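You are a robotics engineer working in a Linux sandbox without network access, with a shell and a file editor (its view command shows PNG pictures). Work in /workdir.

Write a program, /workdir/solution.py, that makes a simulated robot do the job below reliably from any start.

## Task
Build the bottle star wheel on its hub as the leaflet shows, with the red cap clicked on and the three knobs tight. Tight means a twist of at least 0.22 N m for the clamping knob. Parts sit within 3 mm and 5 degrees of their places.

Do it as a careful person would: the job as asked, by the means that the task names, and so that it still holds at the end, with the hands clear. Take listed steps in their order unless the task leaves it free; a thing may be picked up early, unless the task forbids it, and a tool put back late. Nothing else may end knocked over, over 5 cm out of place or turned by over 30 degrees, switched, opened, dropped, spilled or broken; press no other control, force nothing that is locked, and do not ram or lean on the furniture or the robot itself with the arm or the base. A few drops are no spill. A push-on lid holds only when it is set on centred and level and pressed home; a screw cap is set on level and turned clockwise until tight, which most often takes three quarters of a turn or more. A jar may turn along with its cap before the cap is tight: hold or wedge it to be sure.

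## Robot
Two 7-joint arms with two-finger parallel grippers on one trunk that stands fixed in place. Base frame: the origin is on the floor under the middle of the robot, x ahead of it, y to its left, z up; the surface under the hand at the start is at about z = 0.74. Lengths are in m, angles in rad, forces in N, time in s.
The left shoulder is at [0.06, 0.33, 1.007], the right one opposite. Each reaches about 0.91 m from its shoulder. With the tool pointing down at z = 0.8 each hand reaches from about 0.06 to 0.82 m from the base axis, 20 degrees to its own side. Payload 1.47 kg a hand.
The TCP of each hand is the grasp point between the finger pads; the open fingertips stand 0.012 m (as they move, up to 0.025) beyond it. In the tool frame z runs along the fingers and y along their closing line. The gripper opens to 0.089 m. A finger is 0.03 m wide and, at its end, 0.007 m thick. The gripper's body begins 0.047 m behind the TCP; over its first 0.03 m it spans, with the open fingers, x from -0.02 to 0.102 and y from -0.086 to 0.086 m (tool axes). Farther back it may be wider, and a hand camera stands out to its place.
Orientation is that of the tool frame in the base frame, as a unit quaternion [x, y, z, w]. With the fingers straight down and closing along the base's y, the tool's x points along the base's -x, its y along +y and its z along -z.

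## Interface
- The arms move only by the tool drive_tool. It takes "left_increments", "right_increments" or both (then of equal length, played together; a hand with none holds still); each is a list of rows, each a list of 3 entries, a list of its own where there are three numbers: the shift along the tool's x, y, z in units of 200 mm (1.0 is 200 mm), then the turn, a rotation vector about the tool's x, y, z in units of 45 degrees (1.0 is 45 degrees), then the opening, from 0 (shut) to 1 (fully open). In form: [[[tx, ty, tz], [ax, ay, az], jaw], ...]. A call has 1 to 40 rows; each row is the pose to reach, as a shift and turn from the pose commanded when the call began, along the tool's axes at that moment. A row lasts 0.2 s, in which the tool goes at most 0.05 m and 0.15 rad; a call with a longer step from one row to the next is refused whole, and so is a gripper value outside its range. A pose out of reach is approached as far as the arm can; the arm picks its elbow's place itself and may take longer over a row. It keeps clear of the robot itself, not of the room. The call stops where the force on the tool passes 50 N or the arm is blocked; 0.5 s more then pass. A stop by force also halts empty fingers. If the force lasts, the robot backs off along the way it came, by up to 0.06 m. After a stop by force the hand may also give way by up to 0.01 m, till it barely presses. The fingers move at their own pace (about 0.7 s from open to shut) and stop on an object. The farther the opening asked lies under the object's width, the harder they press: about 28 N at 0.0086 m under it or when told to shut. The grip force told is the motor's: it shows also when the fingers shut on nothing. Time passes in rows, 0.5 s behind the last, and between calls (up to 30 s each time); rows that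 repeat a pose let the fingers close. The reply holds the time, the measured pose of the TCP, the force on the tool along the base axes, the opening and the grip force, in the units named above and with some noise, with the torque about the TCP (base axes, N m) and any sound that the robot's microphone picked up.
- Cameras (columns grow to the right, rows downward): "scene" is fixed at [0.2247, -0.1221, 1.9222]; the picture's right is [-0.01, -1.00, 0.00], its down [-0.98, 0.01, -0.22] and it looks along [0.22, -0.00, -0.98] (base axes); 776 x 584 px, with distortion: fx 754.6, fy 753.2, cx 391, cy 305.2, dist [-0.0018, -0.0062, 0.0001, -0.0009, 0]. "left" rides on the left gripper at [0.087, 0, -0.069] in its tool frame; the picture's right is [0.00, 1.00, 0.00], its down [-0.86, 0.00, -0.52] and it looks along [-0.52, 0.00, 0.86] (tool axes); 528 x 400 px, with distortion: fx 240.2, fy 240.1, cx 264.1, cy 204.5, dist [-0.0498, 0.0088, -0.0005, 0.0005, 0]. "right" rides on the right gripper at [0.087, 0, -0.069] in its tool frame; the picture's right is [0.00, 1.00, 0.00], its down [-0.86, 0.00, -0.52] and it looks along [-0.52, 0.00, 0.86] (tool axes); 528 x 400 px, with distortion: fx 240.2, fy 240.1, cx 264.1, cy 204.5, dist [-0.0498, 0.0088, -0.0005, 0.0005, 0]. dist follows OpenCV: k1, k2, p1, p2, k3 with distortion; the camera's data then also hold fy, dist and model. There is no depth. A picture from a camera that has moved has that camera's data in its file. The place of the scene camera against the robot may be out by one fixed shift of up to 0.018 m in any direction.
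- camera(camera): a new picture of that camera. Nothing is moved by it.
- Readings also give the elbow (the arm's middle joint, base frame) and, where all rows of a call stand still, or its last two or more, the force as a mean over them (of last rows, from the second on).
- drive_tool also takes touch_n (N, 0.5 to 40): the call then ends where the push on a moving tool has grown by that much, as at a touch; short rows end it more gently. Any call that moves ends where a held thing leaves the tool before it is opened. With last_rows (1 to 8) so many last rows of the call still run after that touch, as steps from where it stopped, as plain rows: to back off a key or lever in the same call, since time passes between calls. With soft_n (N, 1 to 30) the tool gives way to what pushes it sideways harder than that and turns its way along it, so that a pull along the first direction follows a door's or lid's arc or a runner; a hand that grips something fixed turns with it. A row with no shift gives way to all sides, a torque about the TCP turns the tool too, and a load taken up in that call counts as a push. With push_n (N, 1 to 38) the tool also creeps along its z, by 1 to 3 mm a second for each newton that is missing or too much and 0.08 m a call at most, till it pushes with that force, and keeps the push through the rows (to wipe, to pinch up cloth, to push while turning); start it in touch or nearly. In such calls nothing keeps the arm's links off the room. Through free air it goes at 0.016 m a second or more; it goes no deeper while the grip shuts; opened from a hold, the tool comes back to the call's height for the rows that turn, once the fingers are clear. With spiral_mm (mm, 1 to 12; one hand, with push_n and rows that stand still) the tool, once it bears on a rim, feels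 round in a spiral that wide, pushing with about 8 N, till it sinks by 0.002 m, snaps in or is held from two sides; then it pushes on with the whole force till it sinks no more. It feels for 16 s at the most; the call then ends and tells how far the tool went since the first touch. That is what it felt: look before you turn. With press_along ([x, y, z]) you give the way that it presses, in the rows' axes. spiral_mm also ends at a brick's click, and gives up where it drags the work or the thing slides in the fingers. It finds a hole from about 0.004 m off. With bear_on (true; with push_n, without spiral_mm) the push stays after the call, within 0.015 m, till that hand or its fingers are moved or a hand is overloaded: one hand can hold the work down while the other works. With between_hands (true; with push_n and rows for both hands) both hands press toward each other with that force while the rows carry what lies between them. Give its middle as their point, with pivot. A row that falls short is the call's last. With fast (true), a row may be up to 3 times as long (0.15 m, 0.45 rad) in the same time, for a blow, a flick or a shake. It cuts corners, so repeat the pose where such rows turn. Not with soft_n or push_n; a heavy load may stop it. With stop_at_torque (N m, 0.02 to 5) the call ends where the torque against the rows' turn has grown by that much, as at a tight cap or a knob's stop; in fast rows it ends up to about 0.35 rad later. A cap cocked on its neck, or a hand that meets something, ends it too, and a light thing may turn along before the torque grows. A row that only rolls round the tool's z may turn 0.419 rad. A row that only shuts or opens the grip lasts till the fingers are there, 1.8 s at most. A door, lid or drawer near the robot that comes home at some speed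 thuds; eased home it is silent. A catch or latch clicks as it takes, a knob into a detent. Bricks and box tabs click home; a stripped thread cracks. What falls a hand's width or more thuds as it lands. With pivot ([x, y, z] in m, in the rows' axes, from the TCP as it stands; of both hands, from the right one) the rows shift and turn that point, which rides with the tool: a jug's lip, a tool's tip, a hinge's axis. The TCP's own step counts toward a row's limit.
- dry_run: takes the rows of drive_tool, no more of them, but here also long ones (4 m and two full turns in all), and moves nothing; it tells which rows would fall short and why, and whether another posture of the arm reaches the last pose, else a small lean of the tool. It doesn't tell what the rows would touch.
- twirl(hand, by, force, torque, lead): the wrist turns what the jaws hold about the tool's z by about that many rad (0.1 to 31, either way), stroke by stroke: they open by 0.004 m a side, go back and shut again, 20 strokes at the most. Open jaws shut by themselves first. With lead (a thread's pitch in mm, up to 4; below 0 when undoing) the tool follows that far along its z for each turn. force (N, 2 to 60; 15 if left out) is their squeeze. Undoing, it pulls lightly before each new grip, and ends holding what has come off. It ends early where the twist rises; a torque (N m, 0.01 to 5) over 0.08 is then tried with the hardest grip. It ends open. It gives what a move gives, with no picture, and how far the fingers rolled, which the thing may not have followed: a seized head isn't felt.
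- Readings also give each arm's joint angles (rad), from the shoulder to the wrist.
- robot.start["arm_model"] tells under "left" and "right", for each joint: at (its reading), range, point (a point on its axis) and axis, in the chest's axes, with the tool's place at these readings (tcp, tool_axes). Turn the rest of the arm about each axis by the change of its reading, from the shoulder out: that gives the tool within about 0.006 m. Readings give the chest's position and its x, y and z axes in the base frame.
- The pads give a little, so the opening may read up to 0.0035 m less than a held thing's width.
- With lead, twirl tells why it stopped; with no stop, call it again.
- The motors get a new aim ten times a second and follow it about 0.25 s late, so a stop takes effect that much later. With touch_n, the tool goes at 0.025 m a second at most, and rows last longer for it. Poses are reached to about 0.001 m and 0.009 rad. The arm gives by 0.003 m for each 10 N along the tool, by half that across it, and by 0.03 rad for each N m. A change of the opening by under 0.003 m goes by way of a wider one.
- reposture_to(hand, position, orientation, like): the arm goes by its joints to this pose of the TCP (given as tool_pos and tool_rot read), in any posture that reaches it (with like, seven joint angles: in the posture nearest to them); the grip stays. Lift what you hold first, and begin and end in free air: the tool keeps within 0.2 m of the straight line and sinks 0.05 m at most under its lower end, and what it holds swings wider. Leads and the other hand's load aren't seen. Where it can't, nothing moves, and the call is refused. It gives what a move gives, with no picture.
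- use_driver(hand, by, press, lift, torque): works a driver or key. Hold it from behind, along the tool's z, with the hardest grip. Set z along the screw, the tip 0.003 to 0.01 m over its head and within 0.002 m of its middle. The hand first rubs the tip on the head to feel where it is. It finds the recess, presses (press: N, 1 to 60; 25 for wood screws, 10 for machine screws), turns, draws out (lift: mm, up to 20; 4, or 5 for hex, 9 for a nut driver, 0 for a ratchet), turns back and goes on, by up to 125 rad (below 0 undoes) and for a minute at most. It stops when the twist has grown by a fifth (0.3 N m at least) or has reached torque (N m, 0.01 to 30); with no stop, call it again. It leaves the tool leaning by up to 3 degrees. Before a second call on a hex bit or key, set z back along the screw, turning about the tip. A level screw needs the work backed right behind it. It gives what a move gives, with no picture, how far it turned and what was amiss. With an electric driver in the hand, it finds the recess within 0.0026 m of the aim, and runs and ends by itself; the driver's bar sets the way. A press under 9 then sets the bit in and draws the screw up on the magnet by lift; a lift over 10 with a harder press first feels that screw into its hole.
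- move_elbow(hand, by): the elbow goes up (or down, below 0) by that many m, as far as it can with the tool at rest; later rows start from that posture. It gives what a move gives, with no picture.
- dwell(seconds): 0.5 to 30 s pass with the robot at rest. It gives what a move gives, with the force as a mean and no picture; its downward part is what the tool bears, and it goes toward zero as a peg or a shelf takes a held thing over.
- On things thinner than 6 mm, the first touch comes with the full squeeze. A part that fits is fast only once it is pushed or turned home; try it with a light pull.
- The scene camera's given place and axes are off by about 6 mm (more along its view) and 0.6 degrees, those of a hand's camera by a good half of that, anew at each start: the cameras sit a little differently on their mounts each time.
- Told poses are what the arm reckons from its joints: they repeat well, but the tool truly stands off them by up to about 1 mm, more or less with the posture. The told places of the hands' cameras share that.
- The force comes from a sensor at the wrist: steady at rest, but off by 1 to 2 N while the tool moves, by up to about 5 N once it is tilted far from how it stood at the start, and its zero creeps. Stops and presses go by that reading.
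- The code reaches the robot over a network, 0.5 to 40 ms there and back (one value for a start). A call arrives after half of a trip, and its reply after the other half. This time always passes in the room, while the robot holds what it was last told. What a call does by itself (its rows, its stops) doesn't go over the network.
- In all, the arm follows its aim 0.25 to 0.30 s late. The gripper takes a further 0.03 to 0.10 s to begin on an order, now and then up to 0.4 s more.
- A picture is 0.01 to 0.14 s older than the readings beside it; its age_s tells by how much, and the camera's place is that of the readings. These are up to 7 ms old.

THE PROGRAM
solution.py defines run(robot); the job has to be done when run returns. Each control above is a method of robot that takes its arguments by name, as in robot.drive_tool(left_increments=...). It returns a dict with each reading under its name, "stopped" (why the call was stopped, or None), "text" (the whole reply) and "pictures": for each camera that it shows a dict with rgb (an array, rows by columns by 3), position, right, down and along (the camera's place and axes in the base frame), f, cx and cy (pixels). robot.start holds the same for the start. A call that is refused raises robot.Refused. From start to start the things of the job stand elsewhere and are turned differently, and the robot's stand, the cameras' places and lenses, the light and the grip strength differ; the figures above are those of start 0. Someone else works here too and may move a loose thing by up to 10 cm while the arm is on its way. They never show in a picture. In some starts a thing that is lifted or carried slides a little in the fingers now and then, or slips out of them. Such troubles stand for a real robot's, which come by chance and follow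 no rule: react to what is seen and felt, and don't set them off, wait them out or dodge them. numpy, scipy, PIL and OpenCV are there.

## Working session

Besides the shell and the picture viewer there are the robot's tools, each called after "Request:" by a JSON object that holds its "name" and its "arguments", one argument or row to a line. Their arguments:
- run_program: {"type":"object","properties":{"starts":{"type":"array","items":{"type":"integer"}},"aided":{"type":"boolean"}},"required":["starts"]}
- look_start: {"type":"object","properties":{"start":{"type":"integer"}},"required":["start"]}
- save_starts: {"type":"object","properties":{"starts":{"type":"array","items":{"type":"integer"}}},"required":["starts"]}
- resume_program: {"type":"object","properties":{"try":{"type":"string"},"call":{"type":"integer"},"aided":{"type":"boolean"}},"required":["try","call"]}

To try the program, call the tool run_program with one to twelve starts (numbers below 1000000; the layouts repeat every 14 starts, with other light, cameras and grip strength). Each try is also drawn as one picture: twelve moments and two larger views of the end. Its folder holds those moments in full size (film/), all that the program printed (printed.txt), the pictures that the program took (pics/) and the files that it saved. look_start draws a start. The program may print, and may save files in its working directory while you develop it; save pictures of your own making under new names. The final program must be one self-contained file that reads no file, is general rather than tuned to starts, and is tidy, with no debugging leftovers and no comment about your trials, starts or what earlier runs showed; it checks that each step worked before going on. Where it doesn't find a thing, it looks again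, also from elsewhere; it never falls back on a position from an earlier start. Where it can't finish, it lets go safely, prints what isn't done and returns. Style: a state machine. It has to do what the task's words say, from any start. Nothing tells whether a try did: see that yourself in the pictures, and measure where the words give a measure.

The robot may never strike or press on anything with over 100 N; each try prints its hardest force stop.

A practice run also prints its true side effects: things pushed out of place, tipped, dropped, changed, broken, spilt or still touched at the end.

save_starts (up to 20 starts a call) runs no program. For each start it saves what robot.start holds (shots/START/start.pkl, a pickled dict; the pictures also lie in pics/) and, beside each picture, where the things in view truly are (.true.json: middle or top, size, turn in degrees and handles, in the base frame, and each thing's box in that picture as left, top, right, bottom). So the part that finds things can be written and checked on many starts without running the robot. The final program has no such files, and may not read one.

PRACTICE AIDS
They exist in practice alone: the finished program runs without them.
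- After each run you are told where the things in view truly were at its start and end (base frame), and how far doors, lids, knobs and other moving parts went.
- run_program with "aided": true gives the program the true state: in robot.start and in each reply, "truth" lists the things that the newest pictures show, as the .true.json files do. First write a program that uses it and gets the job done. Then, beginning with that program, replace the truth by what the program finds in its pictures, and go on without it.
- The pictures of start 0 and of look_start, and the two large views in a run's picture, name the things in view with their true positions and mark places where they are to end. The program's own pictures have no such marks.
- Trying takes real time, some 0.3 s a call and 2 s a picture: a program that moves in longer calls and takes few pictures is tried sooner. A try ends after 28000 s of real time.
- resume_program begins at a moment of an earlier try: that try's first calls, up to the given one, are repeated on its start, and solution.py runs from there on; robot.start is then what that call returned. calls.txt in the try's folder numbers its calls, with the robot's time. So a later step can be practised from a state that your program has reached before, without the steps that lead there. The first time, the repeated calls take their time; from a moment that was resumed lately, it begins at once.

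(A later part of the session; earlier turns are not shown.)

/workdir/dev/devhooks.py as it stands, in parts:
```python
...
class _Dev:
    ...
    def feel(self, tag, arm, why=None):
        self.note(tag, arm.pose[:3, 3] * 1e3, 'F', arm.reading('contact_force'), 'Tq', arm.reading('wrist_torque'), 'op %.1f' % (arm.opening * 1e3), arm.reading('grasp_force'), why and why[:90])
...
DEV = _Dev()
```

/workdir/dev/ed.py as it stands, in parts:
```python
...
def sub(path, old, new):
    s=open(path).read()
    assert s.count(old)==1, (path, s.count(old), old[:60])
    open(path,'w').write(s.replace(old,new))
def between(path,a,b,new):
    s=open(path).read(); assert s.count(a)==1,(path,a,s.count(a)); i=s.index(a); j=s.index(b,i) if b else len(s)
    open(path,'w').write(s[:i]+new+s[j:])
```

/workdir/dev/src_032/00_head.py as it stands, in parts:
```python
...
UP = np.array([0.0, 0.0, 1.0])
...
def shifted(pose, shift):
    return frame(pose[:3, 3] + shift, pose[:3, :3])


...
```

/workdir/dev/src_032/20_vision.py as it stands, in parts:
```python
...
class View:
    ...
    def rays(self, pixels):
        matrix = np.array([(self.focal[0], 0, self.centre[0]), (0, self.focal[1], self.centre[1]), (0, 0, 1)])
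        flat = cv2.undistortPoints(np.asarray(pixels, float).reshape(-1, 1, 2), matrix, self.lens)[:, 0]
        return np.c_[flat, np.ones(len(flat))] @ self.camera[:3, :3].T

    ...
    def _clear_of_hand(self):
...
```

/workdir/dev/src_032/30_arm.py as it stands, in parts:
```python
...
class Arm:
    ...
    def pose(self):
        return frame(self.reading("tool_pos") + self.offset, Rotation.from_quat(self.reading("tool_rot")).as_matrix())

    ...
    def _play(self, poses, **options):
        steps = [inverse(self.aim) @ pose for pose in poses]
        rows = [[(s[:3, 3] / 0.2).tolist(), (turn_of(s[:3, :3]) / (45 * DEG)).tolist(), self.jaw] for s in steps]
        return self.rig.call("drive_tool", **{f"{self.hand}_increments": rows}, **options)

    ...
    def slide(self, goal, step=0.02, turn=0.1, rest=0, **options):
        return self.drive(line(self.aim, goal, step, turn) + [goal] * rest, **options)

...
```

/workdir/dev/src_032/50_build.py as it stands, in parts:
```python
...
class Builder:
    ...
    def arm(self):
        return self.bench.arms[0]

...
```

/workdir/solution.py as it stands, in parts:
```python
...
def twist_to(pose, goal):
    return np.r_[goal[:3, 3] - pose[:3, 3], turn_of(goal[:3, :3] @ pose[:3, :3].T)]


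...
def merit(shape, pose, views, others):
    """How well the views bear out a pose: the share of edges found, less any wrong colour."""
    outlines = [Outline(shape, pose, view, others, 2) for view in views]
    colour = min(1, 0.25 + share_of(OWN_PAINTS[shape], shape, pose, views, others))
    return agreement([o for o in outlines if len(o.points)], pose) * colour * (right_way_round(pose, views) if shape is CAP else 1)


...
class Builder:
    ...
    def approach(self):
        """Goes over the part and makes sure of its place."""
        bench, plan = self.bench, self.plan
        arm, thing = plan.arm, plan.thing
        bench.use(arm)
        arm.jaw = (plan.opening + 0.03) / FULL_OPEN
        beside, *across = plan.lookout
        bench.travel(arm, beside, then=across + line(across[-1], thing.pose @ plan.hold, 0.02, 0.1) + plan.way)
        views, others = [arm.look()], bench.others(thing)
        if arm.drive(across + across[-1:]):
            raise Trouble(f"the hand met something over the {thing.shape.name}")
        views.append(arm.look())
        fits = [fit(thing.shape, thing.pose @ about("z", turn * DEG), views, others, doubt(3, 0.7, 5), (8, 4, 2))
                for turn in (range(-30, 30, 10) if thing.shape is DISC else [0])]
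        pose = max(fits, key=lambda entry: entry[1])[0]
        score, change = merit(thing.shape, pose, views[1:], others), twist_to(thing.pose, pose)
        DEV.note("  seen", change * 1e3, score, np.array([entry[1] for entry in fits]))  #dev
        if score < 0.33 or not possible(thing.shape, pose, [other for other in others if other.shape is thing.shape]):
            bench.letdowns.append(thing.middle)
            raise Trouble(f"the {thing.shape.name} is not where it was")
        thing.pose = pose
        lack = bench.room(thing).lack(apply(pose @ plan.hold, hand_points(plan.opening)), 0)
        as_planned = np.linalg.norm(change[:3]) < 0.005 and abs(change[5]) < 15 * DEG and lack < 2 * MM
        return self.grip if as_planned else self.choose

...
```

```bash
cd /workdir; cat dev/src/40_plan.py
```

```text
# ---------------------------------------------------------------- room for the hand

MARGINS = (1, 2, 3, 5, 8)     # mm that the hand keeps off things when it grips or lets go
TRAVEL_MARGIN = 25            # mm that it keeps off them on its way
TRAVEL_FLOOR = 0.085          # its height over the table on its way, clear of a standing pad
JAW_GAP = 0.005               # between each open finger and the part


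@lru_cache(maxsize=None)
def gripper_points(millimetres):
    """Points all over the hand at this opening, close together on the fingers."""
    points = []
    for box in gripper_boxes(millimetres * MM):
        spacing = 4 * MM if box[2] > -0.02 else 8 * MM if box[2] > -0.1 else 16 * MM
        steps = [np.linspace(-1, 1, int(2 * half / spacing) + 2) for half in box[3:]]
        grid = np.stack(np.meshgrid(*steps), -1).reshape(-1, 3)
        points.append(box[:3] + grid[np.abs(grid).max(1) == 1] * box[3:])
    return np.vstack(points)


def hand_points(*openings):
    return np.vstack([gripper_points(round(opening / MM)) for opening in openings])


class Room:
    """The heights that the hand has to stay above, grown sideways by several margins."""

    def __init__(self, things, wall):
        heights = relief(things) / MM
        heights = np.where(heights > 0, np.minimum(heights + 1.5, 255), 0).astype(np.uint8)
        heights |= cv2.resize(np.uint8(wall) * 255, heights.shape[::-1], interpolation=cv2.INTER_NEAREST)
        self.grown = {margin: cv2.dilate(heights, round_brush(margin)) for margin in (0, *MARGINS)}
        self.grown[TRAVEL_MARGIN] = cv2.dilate(heights, np.ones((2 * TRAVEL_MARGIN,) * 2))

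    def lack(self, points, margin):
        """How far the points have to rise to be clear; below zero if they are."""
        return (TABLE_Z + MM * self.grown[margin][cells(points, MM)] - points[..., 2]).max(-1)

    def clearance(self, points):
        """The widest margin that the points keep, 0 if they would touch something."""
        points = points[points[:, 2] < TABLE_Z + 0.26]
        return next((margin for margin in MARGINS[::-1] if self.lack(points, margin) <= 0), 0)

    def height(self, pose, points, floor):
        """The height of the tool at which these points of it travel safely."""
        points = apply(pose, points[::3])
        return pose[2, 3] + max(self.lack(points, TRAVEL_MARGIN), TABLE_Z + floor - points[:, 2].min()) + 0.02

    def reaches(self, arm, pose, points):
        """Whether the arm reaches the pose, and the height over it at which it travels."""
        rise = max(0, self.height(pose, points, TRAVEL_FLOOR) - pose[2, 3])
        return all(arm.posture(shifted(pose, UP * height)) is not None for height in (rise + 0.01, 0))

    def route(self, arm, start, joints, goal, points, floor, pace=1.0, spare=SPARE):
        """A way up, across and down to the goal that the arm can follow, and its joints there."""
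        step, turn = 0.04 * pace, 0.13 * pace
        for detour, spins in product((False, True), (0, 1, -1)):
            stops = [start] + line(start, goal, 0.1 if detour else step, 0.5 if detour else turn, spins)
            stops = [start, *(arm.eased(stop, floor > 0) for stop in stops), goal] if detour else stops
            across = [start] + [pose for pair in zip(stops, stops[1:]) for pose in line(*pair, 1.01 * step, 1.01 * turn)]
            heights = np.array([max(pose[2, 3], self.height(pose, points, floor)) for pose in across])
            apart = np.abs(np.arange(len(across)) - np.arange(len(across))[:, None])
            heights = (heights - 0.018 * np.maximum(apart - 1, 0)).max(1)
            across = [shifted(pose, UP * (height - pose[2, 3])) for pose, height in zip(across, heights)]
            path = (line(start, across[0], 0.025, turn) + across[:1]) * bool(heights[0] > start[2, 3] + 0.005)
            path += across[1:] + line(across[-1], goal, 0.025, turn) * bool(heights[-1] > goal[2, 3])
            trail = arm.follow(joints, path, spare)
            if trail:
                return path, trail[-1]
        return None, None


# ---------------------------------------------------------------- grips

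class Pinch:
    """Two opposite places where a shape can be squeezed, in mm and degrees.

    The fingers close across width along one of the azimuths (any, if None), on a patch
    of this breadth round the centre between two heights.  In a grip for fitting the
    part, the fingertips cross its axis at the height tip; in each of the stances the
    tool slants by so much from that axis, and stands so far aside of it.
    """

    def __init__(self, width, heights, tip=None, azimuths=None, centre=(0, 0), breadth=0, stances=((0, 0),)):
        self.width, self.tip, self.azimuths, self.stances = width * MM, tip, azimuths, stances
        self.centre = np.r_[centre, 0] * MM
        self.patch = np.array(list(product(np.linspace(-breadth / 2, breadth / 2, 3), np.arange(*heights, 1.0)))) * MM

    def frames(self, pose):
        """Frames on the part whose y is a closing line, for the part at this pose."""
        level = np.degrees(np.arctan2(pose[2, 1], pose[2, 0])) + 90 if abs(pose[2, 2]) < 0.99 else -np.degrees(heading(pose))
        return [upright(self.centre, (azimuth - 90) * DEG) for azimuth in self.azimuths or level + np.arange(0, 360, 15)]

    def rests(self, leans):
        """The leans of those frames at which the part has one of these leans."""
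        return leans


class EndPinch(Pinch):
    """The two ends of a round part that lies; from this pinch it can only be laid down again."""

    def frames(self, pose):
        top = upright(UP * self.width / 2, np.arctan2(pose[2, 1], pose[2, 0])) @ about("y", np.pi / 2)
        return [top @ about("z", turn) for turn in (np.pi / 2, -np.pi / 2)]

    def rests(self, leans):
        return [0] if 90 in leans else []


PINCHES = {SPACER: [Pinch(20, (1, 30), 18), EndPinch(30, (-9, 10), breadth=10)],
           PAD: [Pinch(7.5, (55, 70), 57.5, (0, 180), (6.05, 0), 24), Pinch(25.4, (3, 70), 57.5, (90, 270), (6.05, 0), 7),
                 Pinch(20.3, (3, 54), None, (0, 180), (-0.35, 0), 15), Pinch(15.8, (3, 54), None, (90, 270), (-7.55, 0), 5)],
           DISC: [Pinch(39.5, (7, 20), 11)],
           CAP: [Pinch(29.6, (1, 16), 5)],
           WASHER: [Pinch(21.6, (0, 3), -2.5), Pinch(21.6, (0, 3), 3, stances=((0, 0), (0, 10), (0, -10), (20, 12), (-20, -12)))],
           KNOB: [Pinch(30, (28, 41), 31, range(30, 360, 60)), Pinch(33, (28, 41)), Pinch(15.6, (1, 27))]}
RIGHTINGS = [(0,), (90, -90), (180,)]     # leans at which a part may be set down, the best first
TOPPLING = [(50, -50)]                    # a washer is let go aslant, and falls flat


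class Plan:
    """A move of a thing by an arm; hold is the tool's pose on the thing, seat is where it is fitted."""

    def __init__(self, arm, thing, hold, width, goal, seat=None, droop=0.0, way=()):
        self.arm, self.thing, self.hold, self.width = arm, thing, hold, width
        self.goal, self.seat, self.droop, self.way = goal, seat, droop, list(way)
        self.lookout = []     # the tool's way from beside the thing to just over it

    @property
    def opening(self):
        return self.width + 2 * JAW_GAP

    def points(self):
        """The hand and its load, along the tool's axes."""
        return np.vstack([hand_points(self.width), apply(inverse(self.hold), self.thing.shape.skin)])


def way_out(tool):
    """The direction nearest to straight up in which open fingers keep their gap from a part."""
    return unit(UP - tool[2, 1] * tool[:3, 1])


def slides_off(shape, pose, hold, width):
    """Whether the fingers squeeze nothing but the pinch, and open ones pass the part on their way out."""
    shut, parted = (apply(hold, hand_points(opening)[::2]) for opening in (width + 2 * MM, width + 2 * JAW_GAP))
    rising = parted + np.arange(0, 2 * shape.reach, 5 * MM)[:, None, None] * (way_out(pose @ hold) @ pose[:3, :3])
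    near = [points[np.linalg.norm(points - shape.middle, axis=-1) < shape.reach + 2 * MM] for points in (shut, rising)]
    return shape.distance(near[0]).min(initial=1) > -0.6 * MM and shape.distance(near[1]).min(initial=1) > 1.2 * MM


def fitting_grips(thing):
    """Grips from which the thing can be fitted: rank, hold, width."""
    ways = [(pinch, *stance) for pinch in PINCHES[thing.shape] if pinch.tip is not None for stance in pinch.stances]
    for rank, (pinch, slant, aside) in enumerate(ways):
        tool = frame(UP * pinch.tip * MM) @ about("y", np.pi + slant * DEG) @ frame((aside * MM, 0, -fingertip(pinch.width)))
        for base in pinch.frames(thing.pose):
            yield rank, base @ tool, pinch.width


def turning_grips(thing, room, leans):
    """Grips from which the thing can be set down at one of these leans: score, hold, width, axes."""
    shape, offsets = thing.shape, np.array(list(product(np.arange(-40, 41, 2), np.arange(-70, 71, 2)))) * MM
    for pinch in PINCHES[shape]:
        gaps = pinch.width / 2 + np.array([MM, JAW_GAP + MM, JAW_GAP + 0.007])
        tips = np.array(list(product(np.linspace(-0.016, 0.016, 5), [*gaps, *-gaps], (0, -0.006, -0.013, -0.025))))
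        for slant, rest in product(np.arange(-180, 180, 15), pinch.rests(leans)):
            tool = about("y", np.pi + slant * DEG)
            if not -47 < wrapped(slant + rest, 360) < 62:
                continue
            patch = pinch.patch @ tool[np.ix_((0, 2), (0, 2))] - offsets[:, None]
            covered = (np.abs(patch[..., 0]) < 0.014) & (patch[..., 1] < -0.5 * MM) & (patch[..., 1] > -0.03)
            usable = covered.sum(1) >= min(14, len(pinch.patch) - 3)
            patch, covered, places = patch[usable], covered[usable], np.insert(offsets[usable], 1, 0, 1)
            middle = (patch * covered[..., None]).sum(1) / covered.sum(1)[:, None]
            scores = np.minimum(covered.sum(1) / 3, 16) - 150 * np.linalg.norm(middle + (0, 0.01), axis=1)
            for base in pinch.frames(thing.pose):
                source, axes = thing.pose @ base @ tool, (about("y", rest * DEG) @ inverse(base))[:3, :3]
                tilts = np.array([np.degrees(np.arctan2(source[2, 0], -source[2, 2])), wrapped(slant + rest, 360)])
                if abs(source[2, 1]) > 0.5 or not -47 < tilts[0] < 62:
                    continue
                fingers, landed = tips + places[:, None], shape.resting(axes, np.zeros(2), 0) @ base @ tool
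                drops = np.maximum(2 * MM - apply(landed, fingers)[..., 2].min(1), 0)     # only a part that is to lie may drop
                free = (room.lack(apply(source, fingers), 3) < -1.5 * MM) & (drops <= 8 * MM * bool(rest))
                free[free] = shape.distance(apply(base @ tool, fingers[free])).min(1, initial=1) > 0.3 * MM
                if free.any():
                    ranks = np.where(free, scores - drops / MM, -np.inf)
                    hold = base @ tool @ frame(places[ranks.argmax()] - UP * fingertip(pinch.width))
                    yield ranks.max() - 0.002 * np.sum((tilts - 5) ** 2), hold, pinch.width, axes


# ---------------------------------------------------------------- handling a star plate

# A plate is held by the tip of one arm, where it would swivel if it were carried level.
# So it is tipped up as it is lifted, laid on the far stud, and levelled on that.
PLATE_WIDTH = 0.028
HINGE = frame((0.103, 0, 0.006))
STUD_TOP = 0.112
STUD_CIRCLE = 0.042


def drooped(angle):
    return HINGE @ about("y", -angle) @ inverse(HINGE)


def tipping(room, pose, hold, droop):
    """The tool's way from the grip until the plate hangs clear, even if it swivels."""
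    path, rise = [], 0.0
    for angle in np.arange(3, 67, 3) * DEG:
        skin = apply(pose @ drooped(angle), PLATE.skin)
        rise = max(rise, room.lack(skin, 0) + 2 * MM, apply(pose, PLATE.skin)[:, 2].min() - skin[:, 2].min())
        path.append(shifted(pose @ drooped(min(angle, droop)) @ hold, UP * rise))
    return path


def levelling(level, hold, droop, swivel, prop=STUD_CIRCLE):
    """The tool's way while the plate, hanging at droop + swivel, is levelled on a prop so far past its middle."""
    path = []
    for share in np.linspace(1, 0, int((droop + swivel) / (3 * DEG)) + 2):
        angle = share * (droop + swivel)
        length = HINGE[0, 3] + prop + 0.025 * np.sin(angle) + np.interp(angle, (60 * DEG, 85 * DEG), (0, 0.018))
        hinge = (-prop, 0, 0) + apply(about("y", -angle), (min(length, HINGE[0, 3] + PLATE.radius + 2 * MM), 0, HINGE[2, 3]))
        path.append(level @ frame(hinge - HINGE[:3, 3]) @ drooped(share * droop) @ hold)
    return path


def hanging_points(hold, droop):
    plates = [apply(inverse(hold) @ drooped(angle * DEG - droop), PLATE.skin) for angle in (droop / DEG, 45, 66, 85)]
    return np.vstack([hand_points(PLATE_WIDTH), *plates])


# ---------------------------------------------------------------- choosing the next move

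class Seat:
    """Where a part belongs; it meets its guide entry mm higher, and is let go drop mm higher."""

    def __init__(self, shape, pose, entry, drop):
        self.shape, self.pose, self.entry, self.drop = shape, pose, entry * MM, drop * MM

    def turns(self):
        return np.arange(self.shape.fold or 24) * 2 * np.pi / (self.shape.fold or 24)

    def bears(self, thing, higher=2 * MM):
        """Whether the thing stands upright over this seat, at most so much higher than it belongs."""
        shift = thing.pose[:3, 3] - self.pose[:3, 3]
        return (thing.shape is self.shape and np.linalg.norm(shift[:2]) < 2.5 * MM
                and -3 * MM < shift[2] < higher and lean(thing.pose) < 4 * DEG)


class Planner:
    """Plans on what is known of the table; after setbacks chance has a say, so that other ways get tried."""

    def __init__(self, arms, things, wall, top, setbacks):
        self.arms, self.things, self.wall, self.top, self.setbacks = arms, things, wall, top, setbacks
        self.hub = next(thing for thing in things if thing.shape is HUB)
        self.random = np.random.default_rng(setbacks)
        self.rooms = {}

    def chance(self):
        return self.random.normal(0, 0.5 * np.clip(self.setbacks - 1, 0, 4))

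    def room(self, without=None):
        if without not in self.rooms:
            self.rooms[without] = Room([thing for thing in self.things if thing is not without], self.wall)
        return self.rooms[without]

    def covered(self, thing):
        others = [other for other in self.things if other.loose and other is not thing
                  and np.linalg.norm(other.middle - thing.middle) < other.shape.reach + thing.shape.reach]
        top = thing.middle + 0.85 * (thing.skin - thing.middle)
        return bool(others) and (TABLE_Z + relief(others)[cells(top, MM)] - top[:, 2]).max() > 8 * MM

    def next_move(self, seats):
        """The fitting of a part if one can be fitted, else a move that makes way for that."""
        shape, arm = seats[0].shape, self.arms[0]
        away = {thing: np.linalg.norm((thing.middle - self.hub.middle)[:2]) for thing in self.things if thing.loose}
        loose = sorted(away, key=lambda thing: away[thing] + 0.2 * self.chance())
        parts = [thing for thing in loose if thing.shape is shape]
        small = [thing for thing in loose if thing.shape is not PLATE]

        def crowding(things):
            return (other for other in small if other not in things and other.moves < 2 and any(
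                other.shape.distance(apply(inverse(other.pose), thing.skin)).min() < 0.06 for thing in things))

        if shape is PLATE:
            under = [thing for thing in small if away[thing] < 0.135 + 0.025 * (lean(thing.pose) > 30 * DEG)
                     + 0.06 * all(other.posture(tool_down(thing.middle + 0.2 * UP, np.pi / 2 * other.side)) is None for other in self.arms)]
            plans = chain(map(self.setting_down, chain(under, crowding(under))),
                          (self.laying(thing, seats[0]) for thing in parts), map(self.setting_down, crowding(parts)))
        else:
            parts.sort(key=lambda thing: arm.posture(tool_down(thing.middle, np.pi / 2 * arm.side)) is None)
            plans = chain((self.fitting(thing, seats) for thing in parts), map(self.setting_down, chain(parts, crowding(parts))))
        for plan in filter(None, plans):
            return plan
        raise Trouble(f"there is no way to fit a {shape.name}")

    def lookout(self, arm, grip, opening):
        """A way from beside a grip to just over it, so that the camera sees the part from two places."""
        room, points = self.room(), hand_points(opening + 0.03)
        over, ways = shifted(grip @ frame((0, 0, -0.025)), UP * 0.02), []
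        for aside in ((0, 0.07), (0, -0.07), (0, 0.04), (0, -0.04), (0.05, 0), (-0.05, 0)):
            steps = [over] + line(over, over @ frame((*aside, 0)), 0.012, 1)
            rises = np.maximum.accumulate([max(0, room.lack(apply(step, points), 8) + 0.012) for step in steps])
            beside, above, near = (shifted(steps[k], UP * rises[j]) for k, j in ((-1, -1), (0, -1), (0, 0)))
            cost = beside[2, 3] + 0.2 * np.linalg.norm(beside[:3, 3] - arm.shoulder) - 1.5 * np.linalg.norm(aside)
            ways.append((cost, [beside] + line(beside, above, 0.025, 0.1) + line(above, near, 0.02, 0.1)))
        for _, way in sorted(ways, key=lambda entry: entry[0]):
            if room.reaches(arm, way[0], points) and arm.follow(arm.posture(way[0]), way + line(way[-1], grip, 0.02, 0.1)):
                return way
        return []

    def workable(self, plan):
        """Whether the arm can look at the part first, and can rise with it at both ends of the move."""
        room, grip = self.room(plan.thing), plan.thing.pose @ plan.hold
        if plan.way or all(room.reaches(plan.arm, pose, plan.points()) for pose in (grip, plan.goal @ plan.hold)):
            plan.lookout = self.lookout(plan.arm, grip, plan.opening)
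        return bool(plan.lookout)

    def fitting(self, thing, seats):
        if lean(thing.pose) > 30 * DEG or self.covered(thing):
            return None
        room, options = self.room(thing), []
        seats = [seat for seat in seats if seat.bears(thing, seat.entry)] or seats
        for rank, hold, width in fitting_grips(thing):
            points = hand_points(width, width + 2 * JAW_GAP)
            source = room.clearance(apply(thing.pose @ hold, points))
            if source < 2 or not slides_off(thing.shape, thing.pose, hold, width):
                continue
            for number, seat in enumerate(seats):
                for turn in seat.turns()[::1 if thing.shape.fold else 2 + 2 * (rank > 0)]:
                    goal = seat.pose @ upright(UP * seat.drop, turn)
                    target = room.clearance(apply(goal @ hold, points))
                    swing = abs(wrapped(heading(goal @ hold) - heading(thing.pose @ hold)))
                    score = min(source, 5) + min(target, 5) + (source + target) / 8 - 0.4 * swing
                    score -= 2 * min(rank, 1 + rank / 4) + 0.5 * number + 4 * abs((thing.pose @ hold)[2, 1]) + self.chance()
                    if target >= 1:
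                        options.append((score, hold, width, goal, seat))
        options.sort(key=lambda option: -option[0])
        for arm in self.arms:
            reaches = lru_cache(None)(lambda key: arm.posture(np.frombuffer(key).reshape(4, 4)) is not None)
            for _, hold, width, goal, seat in options:
                plan = Plan(arm, thing, hold, width, goal, seat)
                if all(reaches(np.round(pose @ hold, 4).tobytes()) for pose in (thing.pose, goal)) and self.workable(plan):
                    return plan
        return None

    def free_spots(self, thing):
        """Clear places on the table within reach of the arm that is nearest the hub, the handiest first."""
        grid = centres(Finder.CELL)
        free = self.top & (self.room(thing).grown[2][cells(grid, MM)] == 0)
        space = cv2.distanceTransform(np.uint8(free), cv2.DIST_L2, 5)[::6, ::6].ravel() * Finder.CELL
        spots = grid[::6, ::6].reshape(-1, 2)
        away, moved = (np.linalg.norm(spots - other.middle[:2], axis=1) for other in (self.hub, thing))
        shoulder = min((arm.shoulder for arm in self.arms), key=lambda point: np.linalg.norm(point - self.hub.middle))
        good = ((space > thing.shape.radius + 0.016) & (away > 0.15 + thing.shape.reach) & (spots[:, 0] < self.hub.middle[0] + 0.15)
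                & (np.linalg.norm(spots - shoulder[:2], axis=1) < 0.65) & (moved >= 0.06 * (lean(thing.pose) < 12 * DEG)))
        cost = away + 0.5 * moved - 8 * np.minimum(space, 0.05)
        return spots[good][np.argsort(cost[good])]

    def landing(self, arm, thing, hold, width, axes):
        """A pose on a free spot at which the arm can set the thing down and grip it anew, or None."""
        room, holds = self.room(thing), [(hold, width)]
        landed = Thing(thing.shape, thing.shape.resting(axes, AREA.mean(0), TABLE_Z))
        if axes[2, 2] < 0.1:
            grips = sorted(turning_grips(landed, Room([], self.wall & False), RIGHTINGS[int(axes[2, 2] < -0.9)]),
                           key=lambda grip: -grip[0])
            holds += islice(((grip[1], grip[2]) for grip in grips if slides_off(thing.shape, landed.pose, *grip[1:3])), 1)
            if len(holds) == 1:
                return None
        points = np.vstack([apply(grip, hand_points(size, size + 2 * JAW_GAP)) for grip, size in holds] + [thing.shape.skin])
        facing = heading(thing.pose @ hold) - heading(landed.pose @ hold)
        floor = TABLE_Z + max(0, TABLE_Z - apply(landed.pose, points)[:, 2].min())
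        for spot in self.free_spots(thing)[:360:3]:
            for turn in (0, 30, -30, 60, -60, 90, -90, 120, -120, 150, -150, 180):
                goal = thing.shape.resting(about("z", facing + turn * DEG)[:3, :3] @ axes, spot, floor)
                if room.lack(apply(shifted(goal, UP * 1.5 * MM), points), 8) <= 0 and all(
                        room.reaches(arm, goal @ grip, apply(inverse(grip), points)) for grip, _ in holds):
                    return goal
        return None

    def setting_down(self, thing):
        """A move to a free spot that leaves the thing upright, or at least no worse than it is."""
        if self.covered(thing) or thing.moves > 5:
            return None
        room = self.room(thing)
        for leans in TOPPLING if thing.shape is WASHER else RIGHTINGS[:1 + round(lean(thing.pose) / (90 * DEG))]:
            grips = sorted(turning_grips(thing, room, leans), key=lambda grip: 3 * self.chance() - grip[0])
            within = lru_cache(None)(lambda k: [arm for arm in self.arms if arm.posture(thing.pose @ grips[k][1]) is not None])
            usable = ((arm, *grip[1:]) for least in (3, 2) for k, grip in enumerate(grips)
                      if within(k) and self.graspable(thing, *grip[1:], least) for arm in within(k))
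            for arm, hold, width, axes in islice(usable, 60):
                plan = Plan(arm, thing, hold, width, thing.pose)
                if self.workable(plan):
                    plan.goal = self.landing(arm, thing, hold, width, axes)
                    if plan.goal is not None:
                        return plan
        return None

    def graspable(self, thing, hold, width, axes, margin):
        """Whether the fingers get round the thing with this margin, and off it once it has these axes."""
        grip = thing.pose @ hold
        points = apply(grip, hand_points(width, width + 2 * JAW_GAP))
        return (all(self.room(thing).lack(points + way_out(grip) * rise, margin) <= 0 for rise in (0, 0.012, 0.024, 0.036))
                and slides_off(thing.shape, thing.pose, hold, width) and slides_off(thing.shape, frame(axes=axes), hold, width))

    def laying(self, thing, seat):
        """The fitting of a plate, tipped as far as an arm can manage."""
        room, points = self.room(thing), hand_points(PLATE_WIDTH, PLATE_WIDTH + 2 * JAW_GAP)
        for droop, flip, arm in product(np.radians((55, 45, 30, 15, 0)), (0, np.pi), self.arms):
            options = []
            for tip, side, deep in product(np.radians(range(0, 360, 60)), np.radians((60, 180, 300)), (-0.001, 0.002, 0.007)):
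                hold = frame((0.111, 0, fingertip(PLATE_WIDTH) - deep)) @ about("y", np.pi) @ about("z", flip)
                source, goal = thing.pose @ about("z", tip), seat.pose @ about("z", side)
                drop = max(seat.drop, room.lack(apply(goal @ hold, points), 2))
                clear = room.clearance(apply(source @ hold, points))
                if (clear >= 2 or deep < 0 and room.lack(apply(source @ hold, points), 2) < 2 * MM) and drop < 0.01:
                    cost = abs(wrapped(heading(goal) - heading(source))) - 0.3 * clear
                    cost += 300 * abs(deep - (0.002 if droop > 40 * DEG else 0.007)) + self.chance()
                    options.append((cost, source, shifted(goal, UP * drop), hold))
            for _, source, goal, hold in sorted(options, key=lambda option: option[0]):
                way = self.plate_way(arm, room, source, goal, hold, droop)
                if way:
                    thing.pose, plan = source, Plan(arm, thing, hold, PLATE_WIDTH, goal, seat, droop, way)
                    if self.workable(plan):
                        return plan
        return None

    def plate_way(self, arm, room, source, goal, hold, droop):
        """The tool's whole way with a plate, if the arm can keep to it."""
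        level = shifted(goal, UP * (self.hub.pose[2, 3] + STUD_TOP - goal[2, 3]))
        up, down = tipping(room, source, hold, droop), levelling(level, hold, droop, 60 * DEG - droop)
        joints = arm.posture(source @ hold)
        if joints is None or any(arm.posture(pose) is None for pose in (goal @ hold, up[-1], down[0])):
            return None
        if room.clearance(np.vstack([apply(shifted(pose, UP * 3 * MM), hand_points(PLATE_WIDTH)) for pose in up[::3] + down[::3]])) < 1:
            return None
        trail, down = arm.follow(joints, up), down + line(down[-1], goal @ hold, 0.02, 0.1)
        across, joints = room.route(arm, up[-1], trail[-1], down[0], hanging_points(hold, droop), 0) if trail else (None, None)
        return up + across + down if across and arm.follow(joints, down) else None


def leaflet(hub):
    """The seats of each step of the leaflet, for a hub at this pose."""
    def on_studs(shape, height, drop):
        return [Seat(shape, hub @ frame(np.r_[stud, height] * MM), STUD_TOP / MM - height, drop) for stud in STUDS]

    def on_post(shape, height, entry, drop):
        return [Seat(shape, hub @ frame(UP * height * MM), entry - height, drop)]

    slots = [Seat(PAD, hub @ about("z", angle * DEG) @ frame((0.0699, 0, 0.035)), 54, 0.5) for angle in range(30, 360, 60)]
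    return [on_post(PLATE, 35, 112, 1), on_studs(SPACER, 47, 0.5), on_post(PLATE, 77, 112, 1), slots,
            on_post(DISC, 89, 112, 0.5), on_post(CAP, 110, 120, 0), on_studs(WASHER, 95, 4.5), on_studs(KNOB, 97.6, 0)]
```

```bash
cd /workdir; cat > /tmp/e.py <<'EOF'
exec(open('dev/ed.py').read())
sub(U, """        score, change = merit(thing.shape, pose, views[1:], others), twist_to(thing.pose, pose)
""", """        score = max(merit(thing.shape, pose, views[1:], others), merit(thing.shape, pose, views, others) - 0.25)
        change = twist_to(thing.pose, pose)
""")
EOF
python3 /tmp/e.py && dev/mk.sh final && grep -n -i "dev\b\|STOP_AFTER\|#dev\|_tb\|open(\|pickle\|truth" solution.py; python3 -m pyflakes solution.py 2>&1 | head; awk 'length>140' solution.py | wc -l; cat dev/src/20_vision.py
```

```text
built 2285
python3.13: No module named pyflakes
0


# ---------------------------------------------------------------- pictures

CAMERA = frame((0.0868, 0, -0.0691), np.array([(0, 1, 0), (-0.8559, 0, -0.5171), (-0.5171, 0, 0.8559)]).T)
CHROMA = 2.0      # weight of a step in colour against a step in brightness
HUES = {"green": (-0.91, -0.42), "orange": (0.76, -0.65), "blue": (-0.55, 0.84),
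        "red": (0.95, -0.31), "brass": (0.45, -0.89), "wood": (0.60, -0.80)}
PAINTS = ("unseen", "red", "brass", "orange", "wood", "green", "blue", "slate", "bright", "dark", "grey")


def fingertip(opening):
    """How far the fingertips stand beyond the TCP."""
    return np.sqrt(0.055 ** 2 - (opening / 2 - 0.009) ** 2) - 0.030


def gripper_boxes(opening):
    """The hand as boxes along the tool's axes: rows of middle and half size, fingers first."""
    tip, inner = fingertip(opening), opening / 2
    boxes = []
    for side in (1, -1):
        for width, y0, y1, z0, z1 in ((0.0155, 0, 0.007, -0.011, 0), (0.016, 0, 0.014, -0.046, -0.011),
                                      (0.014, 0.002, 0.024, -0.058, -0.044), (0.009, 0, 0.038, -0.070, -0.054),
                                      (0.009, 0, 0.048, -0.095, -0.064)):
            boxes.append((0, side * (inner + (y0 + y1) / 2), tip + (z0 + z1) / 2, width, (y1 - y0) / 2, (z1 - z0) / 2))
    boxes += [(0, 0, -0.061, 0.026, 0.052, 0.015), (0, 0, -0.13, 0.038, 0.054, 0.055),
              (0, 0, -0.24, 0.05, 0.05, 0.06), (-0.045, 0, -0.098, 0.012, 0.02, 0.02),
              (0.088, 0, -0.079, 0.02, 0.02, 0.021), (0.055, 0, -0.105, 0.02, 0.008, 0.02)]
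    return np.array(boxes)


class View:
    """One picture of a hand camera, with the pose that the tool had."""

    def __init__(self, picture, hand, opening, mounts, offset=0):
        self.hand, self.opening, self.mounts = hand, opening, mounts
        axes = np.array([picture["right"], picture["down"], picture["along"]]).T
        self.tool = frame(np.add(picture["position"], offset), Rotation.from_matrix(axes).as_matrix()) @ inverse(CAMERA)
        self.focal = np.array([picture["f"], picture.get("fy", picture["f"])])
        self.centre = np.array([picture["cx"], picture["cy"]])
        self.lens = np.asarray(picture.get("dist", np.zeros(5)), float)
        self.rgb = np.ascontiguousarray(picture["rgb"])
        self.size = np.array(self.rgb.shape[1::-1])
        tones = cv2.cvtColor(self.rgb, cv2.COLOR_RGB2YCrCb).astype(np.float32)
        tones[..., 1:] = (tones[..., 1:] - 128) * CHROMA
        self.tones = cv2.GaussianBlur(tones, (0, 0), 0.7)
        self.clear = self._clear_of_hand()

    @property
    def camera(self):
        return self.tool @ self.mounts[self.hand]

    def _pixels(self, local):
        depth = np.maximum(local[..., 2], 1e-3)
        x, y = np.clip(local[..., 0] / depth, -2, 2), np.clip(local[..., 1] / depth, -2, 2)
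        k1, k2, p1, p2, k3 = self.lens
        r2 = x * x + y * y
        gain = 1 + r2 * (k1 + r2 * (k2 + r2 * k3))
        bent = np.stack([x * gain + 2 * p1 * x * y + p2 * (r2 + 2 * x * x),
                         y * gain + p1 * (r2 + 2 * y * y) + 2 * p2 * x * y], -1)
        return bent * self.focal + self.centre

    def project(self, points):
        return self._pixels(apply(inverse(self.camera), points))

    def rays(self, pixels):
        matrix = np.array([(self.focal[0], 0, self.centre[0]), (0, self.focal[1], self.centre[1]), (0, 0, 1)])
        flat = cv2.undistortPoints(np.asarray(pixels, float).reshape(-1, 1, 2), matrix, self.lens)[:, 0]
        return np.c_[flat, np.ones(len(flat))] @ self.camera[:3, :3].T

    def at_height(self, pixels, height):
        rays, eye = self.rays(pixels), self.camera[:3, 3]
        return eye + rays * (height - eye[2]) / np.minimum(rays[:, 2:], -1e-3)

    def _clear_of_hand(self):
        clear = np.ones(self.size[::-1], np.uint8)
        signs = np.array([(x, y, z) for x in (-1, 1) for y in (-1, 1) for z in (-1, 1)])
        for box in gripper_boxes(self.opening)[:11]:
            corners = apply(inverse(self.mounts[self.hand]), box[:3] + signs * (box[3:] + 1 * MM))
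            hull = cv2.convexHull(self._pixels(corners).astype(np.int32))
            cv2.fillConvexPoly(clear, hull, 0)
        clear[[0, -1]] = 0
        clear[:, [0, -1]] = 0
        return cv2.erode(clear, np.ones((5, 5), np.uint8))

    def sample(self, image, pixels, how=cv2.INTER_LINEAR):
        flat = pixels.reshape(-1, 2).astype(np.float32)
        rows = np.zeros((-(-len(flat) // 1024) * 1024 or 1024, 2), np.float32)
        rows[:len(flat)] = flat
        values = cv2.remap(image, rows.reshape(-1, 1024, 2), None, how, borderMode=cv2.BORDER_REPLICATE)
        return values.reshape(-1, *image.shape[2:])[:len(flat)].reshape(*pixels.shape[:-1], *image.shape[2:])

    def sees(self, pixels):
        return self.sample(self.clear, pixels, cv2.INTER_NEAREST) > 0

    @cached_property
    def paints(self):
        """Each pixel's number in PAINTS, with the grey of the table as the white balance."""
        rgb = cv2.GaussianBlur(self.rgb.astype(np.float32), (0, 0), 0.8)
        some, balance = rgb[self.clear > 0][::7], np.float32(85)
        for tint in (0.42, 0.2):
            low, high = np.min(some / balance, 1), np.max(some / balance, 1)
            grey = some[(high - low < tint * high) & (high > 0.35) & (high < 1.8)]
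            balance = np.median(grey, 0) if len(grey) > 100 else balance
        red, green, blue = cv2.split(rgb / balance)
        warmth = np.where((blue < 0.63 * green) & (green < 1.92), np.float32(1.4), np.float32(0.45))
        red = np.maximum(red, (green + warmth * (green - blue)) * (rgb[..., 0] > 246))     # a guess where red is burnt out
        hue, depth, value = cv2.split(cv2.cvtColor(cv2.merge([red, green, blue]), cv2.COLOR_RGB2HSV))
        vivid = (depth > 0.25) & (depth * value > 0.15)
        golden = (hue > 40) & (depth > 0.5) | (hue > 33.5) & (depth > 0.62)
        tests = [self.clear == 0, vivid & ((hue < 13) | (hue > 330)), vivid & golden & (hue < 75),
                 vivid & (hue < np.minimum(22 + 20 * depth, 36)) & (depth > 0.45), vivid & (hue < 75), vivid & (hue < 180),
                 vivid & (depth > 0.42), (hue > 190) & (hue < 250) & (depth > 0.14) & (depth * value > 0.09),
                 value > 1.45, value < 0.58]
        return np.select(tests, range(len(tests)), len(tests)).astype(np.uint8)

    def painted(self, *names):
        return np.isin(self.paints, [PAINTS.index(name) for name in names])

    def _steps(self):
        """How clear a step runs through each pixel, in each of eight directions."""
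        level = np.sqrt((cv2.blur(self.tones[..., 0], (7, 7)) + 10) / 100)
        right, down = (cv2.Sobel(self.tones, -1, *order, scale=0.125) for order in ((1, 0), (0, 1)))
        across = [np.linalg.norm(np.float32(np.cos(a)) * right + np.float32(np.sin(a)) * down, axis=2) / level
                  for a in np.arange(8) * np.pi / 8]
        inner = cv2.erode(self.clear, np.ones((3, 3), np.uint8))
        return [np.clip((across[k] - 0.7 * across[k - 4] - 1.5) / 6, 0, 1) * inner for k in range(8)]

    @cached_property
    def edges(self):
        """How clear a step runs through each pixel, in per cent."""
        return np.uint8(100 * np.max(self._steps(), 0))

    @cached_property
    def guides(self):
        """The steps in per cent, widened and set against the clutter round them, for a coarse search."""
        wide = (cv2.GaussianBlur(cv2.dilate(step, np.ones((3, 3))), (0, 0), 1) for step in self._steps())
        return np.array([np.int8(100 * step - 70 * cv2.blur(step, (17, 17))) for step in wide])


# ---------------------------------------------------------------- fitting a model to edges

def hidden_by(things, points, eye):
    """Which points are hidden from the eye by any of the things."""
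    hidden = np.zeros(len(points), bool)
    if not len(points):
        return hidden
    target = points.mean(0)
    spread = np.linalg.norm(points - target, axis=1).max()
    for thing in things:
        offset, ray = thing.middle - target, eye - target
        share = np.clip(offset @ ray / (ray @ ray), 0, 1)
        if np.linalg.norm(offset - share * ray) < thing.shape.reach + spread:
            back = inverse(thing.pose)
            hidden |= thing.shape.hides(apply(back, points), apply(back, eye))
    return hidden


class Outline:
    """The edges of a shape that show in a view, and the steps in the picture near each."""

    def __init__(self, shape, pose, view, others=(), reach=0):
        self.view, self.shape = view, shape
        eye = apply(inverse(pose), view.camera[:3, 3])
        rows = shape.edges
        sight = unit(eye - rows[:, :3])
        first, second = (rows[:, 6:9] * sight).sum(1), (rows[:, 9:12] * sight).sum(1)
        rim = first * second < 0
        showing = rim | ((rows[:, 12] > 0) & (np.minimum(first, second) > 0.12))
        rows, rim, sight = rows[showing], rim[showing], sight[showing]
        outward = unit(rows[:, 6:9] + rows[:, 9:12])
        showing = ~shape.hides(rows[:, :3] + 0.1 * MM * outward, eye)
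        points = apply(pose, rows[:, :3])
        pixels = view.project(points)
        along = view.project(apply(pose, rows[:, :3] + MM * rows[:, 3:6])) - pixels
        across = view.project(apply(pose, rows[:, :3] + MM * outward)) - pixels
        scale = view.focal[0] * MM / np.linalg.norm(eye)
        showing &= view.sees(pixels) & (np.linalg.norm(along, axis=1) > 0.25 * scale)
        showing[showing] = ~hidden_by(others, points[showing], view.camera[:3, 3])
        along = unit(along[showing])
        normals = np.c_[along[:, 1], -along[:, 0]]
        self.normals = normals * np.where((normals * across[showing]).sum(1) < 0, -1, 1)[:, None]
        self.points, self.pixels = rows[showing, :3], pixels[showing]
        if reach:
            side = unit(np.cross(rows[showing, 3:6], sight[showing]))
            side *= np.sign((side * outward[showing]).sum(1))[:, None]
            beyond = self.points + side * 2.0 * MM / scale - 0.3 * sight[showing] * np.linalg.norm(eye)
            self.border = rim[showing] & ~shape.hides(beyond, eye)
            self._find_steps(along, shape.colour, reach)

    def _find_steps(self, along, colour, reach):
        """The three best steps across each edge: their offsets in pixels and their strengths."""
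        offsets = np.arange(-reach - 1.5, reach + 1.6, 0.5)
        line = self.pixels[:, None] + offsets[:, None] * self.normals[:, None]
        tones = sum(self.view.sample(self.view.tones, line + k * along[:, None]) for k in (-1, 0, 1)) / 3
        change = (tones[:, 2:] - tones[:, :-2])
        level = np.sqrt((tones[..., 0].mean(1, keepdims=True) + 10) / 100)
        strength = np.linalg.norm(change, axis=2) / level
        if colour:
            fading = -(change[..., 1:] @ np.array(HUES[colour])) / level
            leaving = strength * np.clip(fading / 2.5, 0, 1)
            strength = np.where(self.border[:, None], leaving, strength)
        strength *= self.view.sees(line[:, 1:-1])
        left, middle, right = strength[:, :-2], strength[:, 1:-1], strength[:, 2:]
        peaks = np.where((middle > left) & (middle >= right), middle, 0)
        best = np.argsort(-peaks, axis=1)[:, :3]
        left, middle, right, self.strengths = (np.take_along_axis(a, best, 1) for a in (left, middle, right, peaks))
        self.offsets = offsets[2:-2][best] + 0.25 * (left - right) / np.minimum(left - 2 * middle + right, -1e-6)

    def match(self, pose, width):
        """Residual in pixels and weight of each edge point at this pose."""
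        moved = ((self.view.project(apply(pose, self.points)) - self.pixels) * self.normals).sum(1)
        residuals = self.offsets - moved[:, None]
        quality = np.clip((self.strengths - 2.0) / 8.0, 0, 1) * (1 + 0.3 * np.clip(self.strengths / 40, 0, 1)) / 1.3
        weights = quality / (1 + (residuals / width) ** 2) ** 2
        best = weights.argmax(1)[:, None]
        return np.take_along_axis(residuals, best, 1)[:, 0], np.take_along_axis(weights, best, 1)[:, 0]

    def slopes(self, pose):
        """Pixels across each edge per metre that its point moves."""
        camera = self.view.camera
        local = apply(inverse(camera) @ pose, self.points)
        depth = local[:, 2:]
        flat = np.c_[self.normals, -(self.normals * local[:, :2] / depth).sum(1)]
        return flat * self.view.focal[0] / depth @ camera[:3, :3].T

    def equations(self, pose, width):
        """Normal equations for the twist of the shape, allowing for the arm's error and a blurred size."""
        residuals, weights = self.match(pose, width)
        slopes = self.slopes(pose)
        jacobian = np.c_[slopes, np.cross(self.points @ pose[:3, :3].T, slopes)]
        weights = weights / (1 + weights.sum() / 150) / 0.4 ** 2
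        matrix = jacobian.T @ (jacobian * weights[:, None])
        depth = np.r_[apply(pose, self.shape.middle) - self.view.camera[:3, 3], 0, 0, 0] * 0.3 * MM / self.shape.reach
        spread = np.diag(np.array([0.15 * MM] * 3 + [0.001] * 3) ** 2) + np.outer(depth, depth)
        soften = np.linalg.inv(np.eye(6) + matrix @ spread)
        return soften @ matrix, soften @ jacobian.T @ (residuals * weights)


def doubt(shift, tilt, spin=None, height=None):
    """How firmly a fit is tied to its first pose, from spreads in mm and degrees."""
    spreads = [shift * MM, shift * MM, (height or shift) * MM, tilt * DEG, tilt * DEG, (spin or tilt) * DEG]
    return np.diag(1 / np.array(spreads) ** 2)


def fit(shape, pose, views, others=(), prior=None, reaches=(6, 3, 2)):
    """Refines a pose on the edges in the views; gives the pose and the share of edges found."""
    start = pose
    prior = doubt(15, 20) if prior is None else prior
    for reach in reaches:
        outlines = [Outline(shape, pose, view, others, reach) for view in views]
        outlines = [o for o in outlines if len(o.points) > 5]
        for width in (reach, reach * 0.6, reach * 0.4, reach * 0.4):
            matrix, vector = prior.copy(), prior @ twist_to(pose, start)
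            for outline in outlines:
                part = outline.equations(pose, width)
                matrix, vector = matrix + part[0], vector + part[1]
            pose = nudged(pose, np.linalg.solve(matrix, vector))
    return pose, agreement(outlines, pose)


def agreement(outlines, pose):
    weights = [o.match(pose, 1.5)[1] for o in outlines]
    return sum(w.sum() for w in weights) / (sum(len(w) for w in weights) + 10)


def calibrate(shape, pose, views, others=()):
    """Finds how the cameras really sit on the hands from views of one thing at rest."""
    mounts = views[0].mounts
    hands = sorted({view.hand for view in views})
    size = 6 + 6 * len(hands)
    for reach in (9, 6, 3, 2, 2):
        outlines = [Outline(shape, pose, view, others, reach) for view in views]
        for width in (reach, reach * 0.6, reach * 0.4):
            matrix, vector = np.zeros((size, size)), np.zeros(size)
            matrix[:6, :6] = doubt(20, 20)
            for outline in outlines:
                view, k = outline.view, 6 + 6 * hands.index(outline.view.hand)
                axes, arm = view.tool[:3, :3], pose[:3, 3] - view.camera[:3, 3]
                link = np.zeros((6, size))
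                link[:, :6] = np.eye(6)
                link[:3, k:k + 3] = link[3:, k + 3:k + 6] = -axes
                link[:3, k + 3:k + 6] = np.cross(arm, axes.T).T
                part = outline.equations(pose, width)
                matrix, vector = matrix + link.T @ part[0] @ link, vector + link.T @ part[1]
            for k, hand in zip(range(6, size, 6), hands):
                matrix[k:k + 6, k:k + 6] += doubt(3, 0.4)
                vector[k:k + 6] += doubt(3, 0.4) @ twist_to(mounts[hand], CAMERA)
            step = np.linalg.solve(matrix, vector)
            pose = nudged(pose, step[:6])
            for k, hand in zip(range(6, size, 6), hands):
                mounts[hand] = nudged(mounts[hand], step[k:k + 6])
    return pose, agreement(outlines, pose)
```

```bash
cd /workdir; cat > dev/lint.py <<'EOF'
import ast, re, sys
src=open('solution.py').read(); tree=ast.parse(src)
# unused locals / dead stores
for fn in [n for n in ast.walk(tree) if isinstance(n,(ast.FunctionDef,))]:
    st={}; ld={}
    for n in ast.walk(fn):
        if isinstance(n,ast.Name):
            (st if isinstance(n.ctx,ast.Store) else ld).setdefault(n.id,[]).append(n.lineno)
    for a in fn.args.args: 
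        if a.arg not in ld and a.arg!='self': print('unused arg',fn.name,a.arg)
    for k,v in st.items():
        if k=='_': continue
        if k not in ld: print('unused local',fn.name,k,v)
        elif max(v)>max(ld[k]): print('late store',fn.name,k,v,ld[k])
names=set(re.findall(r'[A-Za-z_]\w*',src))
for n in ast.walk(tree):
    nm=None
    if isinstance(n,(ast.FunctionDef,ast.ClassDef)): nm=n.name
    elif isinstance(n,ast.Attribute) and isinstance(n.ctx,ast.Store): nm=n.attr
    elif isinstance(n,ast.Name) and n.id.isupper(): nm=n.id
    elif isinstance(n,ast.alias): nm=n.asname or n.name
    if nm and len(re.findall(r'\b'+nm+r'\b',src))<2: print('unused',nm)
EOF
python3 dev/lint.py; grep -n "stopped = " solution.py
```

```text
late store silhouette z [644] [643]
late store line share [1152] [1151, 1151, 1151]
late store __init__ l [125] [124]
late store edges z [180, 189] [179, 188]
late store edges facing [180] [179]
late store _steps a [428] [427, 427]
unused local explain covered [811, 819]
unused local explain plain [811, 820]
unused local explain taken [811, 813]
late store from_above view [835, 840, 836] [836, 835, 839]
late store from_above image [840] [839]
late store from_above m [840, 836] [839, 836]
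late store large floor [868] [867]
late store large turn [868] [867]
late store evidence end [890] [889, 889, 889]
late store evidence layer [893] [892, 892]
late store ground view [897, 898, 900] [897, 898, 899]
late store ground plain [897, 898, 900] [897, 898, 899]
late store spots misses [949, 958] [950]
late store _excess arm [1060] [1059, 1059]
unused local push stopped [1120]
late store sweep yaw [1751] [1750]
late store set_up_arms turn [1822] [1821]
late store run state [1913, 1917] [1911, 1913]
late store approach turn [1979] [1978]
late store measure_hold drop [2030] [2029]
late store measure_hold turn [2030] [2029]
unused local set_down stopped [2051]
unused local insert stopped [2092]
late store screw_knob by [2129, 2132, 2139] [2131, 2131]
unused local feel_down_to stopped [2148]
unused local lower_plate stopped [2225]
unused at_height
1110:            stopped = self._play(chunk, **options)
1120:        stopped = self._play([self.aim] * rows, push_n=newtons, **options)
1723:        stopped = arm.drive(path + [goal]) if path else "there is no way there"
1996:        stopped = arm.slide(grip, 0.005, rest=1, touch_n=6)
2018:        stopped = self.arm.drive(path + path[-1:], **options)
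2051:        stopped = arm.slide(shifted(plan.goal, -UP * 0.01) @ plan.hold, 0.002, touch_n=3)
2092:            stopped = arm.slide(shifted(arm.aim, (goal - entry)[:3, 3]), 0.004, rest=1, touch_n=8)
2131:            stopped = self.bench.rig.call("twirl", hand=arm.hand, by=by, force=20, torque=KNOB_TORQUE, lead=np.copysign(KNOB_PITCH, by))
2148:        stopped = arm.slide(shifted(touch, -UP * 0.004), 0.0015, touch_n=4)
2213:        stopped = self.lay_plate(self.on_stud_tops(), STUD_CIRCLE, 60 * DEG - self.plan.droop)
2225:            stopped = arm.slide(shifted(arm.aim, (goal - entry)[:3, 3]), 0.004, rest=1, touch_n=12)
```

```bash
cd /workdir; grep -n "def feel" -A8 dev/devhooks.py; grep -rn "at_height" dev/*.py | head -3; cat > /tmp/e.py <<'EOF'
exec(open('dev/ed.py').read())
sub(A, """        stopped = self._play([self.aim] * rows, push_n=newtons, **options)
        DEV.feel("   pushed", self, stopped)  #dev""", """        self._play([self.aim] * rows, push_n=newtons, **options)
        DEV.feel("   pushed", self, self.rig.readings["stopped"])  #dev""")
sub(U, """        stopped = arm.slide(shifted(plan.goal, -UP * 0.01) @ plan.hold, 0.002, touch_n=3)
        DEV.feel("  landed", arm, stopped)  #dev""", """        arm.slide(shifted(plan.goal, -UP * 0.01) @ plan.hold, 0.002, touch_n=3)
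        DEV.feel("  landed", arm, arm.rig.readings["stopped"])  #dev""")
sub(U, """            stopped = arm.slide(shifted(arm.aim, (goal - entry)[:3, 3]), 0.004, rest=1, touch_n=8)
            DEV.feel("  inserted", arm, stopped)  #dev""", """            arm.slide(shifted(arm.aim, (goal - entry)[:3, 3]), 0.004, rest=1, touch_n=8)
            DEV.feel("  inserted", arm, arm.rig.readings["stopped"])  #dev""")
sub(U, """        stopped = arm.slide(shifted(touch, -UP * 0.004), 0.0015, touch_n=4)
        height = arm.pose[2, 3] - touch[2, 3]
        DEV.feel("  felt top %.1f" % (height * 1e3), arm, stopped)  #dev""", """        arm.slide(shifted(touch, -UP * 0.004), 0.0015, touch_n=4)
        height = arm.pose[2, 3] - touch[2, 3]
        DEV.feel("  felt top %.1f" % (height * 1e3), arm, arm.rig.readings["stopped"])  #dev""")
sub(U, """            stopped = arm.slide(shifted(arm.aim, (goal - entry)[:3, 3]), 0.004, rest=1, touch_n=12)
            DEV.feel("  lowered", arm, stopped)  #dev""", """            arm.slide(shifted(arm.aim, (goal - entry)[:3, 3]), 0.004, rest=1, touch_n=12)
            DEV.feel("  lowered", arm, arm.rig.readings["stopped"])  #dev""")
between(V, "    def rays(self, pixels):", "    def _clear_of_hand(self):", "")
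EOF
cat dev/ed.py; grep -n "\.rays(\|at_height" dev/src/*.py
```

```text
27:    def feel(self, tag, arm, why=None):
28-        self.note(tag, arm.pose[:3, 3] * 1e3, 'F', arm.reading('contact_force'), 'Tq', arm.reading('wrist_torque'), 'op %.1f' % (arm.opening * 1e3), arm.reading('grasp_force'), why and why[:90])
29-    def snapshot(self, b):
30-        be = b.bench; idx = lambda t: be.things.index(t)
31-        s = dict(things=[(t.shape.name, t.pose, t.loose, t.merit, t.moves) for t in be.things], fitted=[idx(t) for t in be.fitted], wall=np.packbits(be.wall), top=np.packbits(be.top),
32-                 mounts=dict(be.rig.mounts), arms=[(a.hand, a.aim, a.jaw, a.offset) for a in be.arms], calls=self.calls, unsure=be.unsure,
33-                 start={k: be.rig.robot.start[k] for k in ('arm_model', 'chest position', 'chest axes')}, extra={k: v for k, v in vars(b).items() if isinstance(v, (int, float, bool))})
34-        _pickle.dump(s, open('state_%04d.pkl' % self.calls, 'wb'))
35-    def restore(self, robot, blob):
dev/casts.py:7:        ys,xs=np.nonzero(v.clear); px=np.c_[xs,ys][::11]; p=v.at_height(px,0.74)
dev/sol_017.py:369:    def at_height(self, pixels, height):
H,S,V,F,A,P,B,U=['/workdir/dev/src/'+n+'.py' for n in '00_head 10_shapes 20_vision 25_finder 30_arm 40_plan 45_bench 50_build'.split()]
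def sub(path, old, new):
    s=open(path).read()
    assert s.count(old)==1, (path, s.count(old), old[:60])
    open(path,'w').write(s.replace(old,new))
def between(path,a,b,new):
    s=open(path).read(); assert s.count(a)==1,(path,a,s.count(a)); i=s.index(a); j=s.index(b,i) if b else len(s)
    open(path,'w').write(s[:i]+new+s[j:])
dev/src/20_vision.py:71:    def at_height(self, pixels, height):
dev/src/20_vision.py:72:        rays, eye = self.rays(pixels), self.camera[:3, 3]
```

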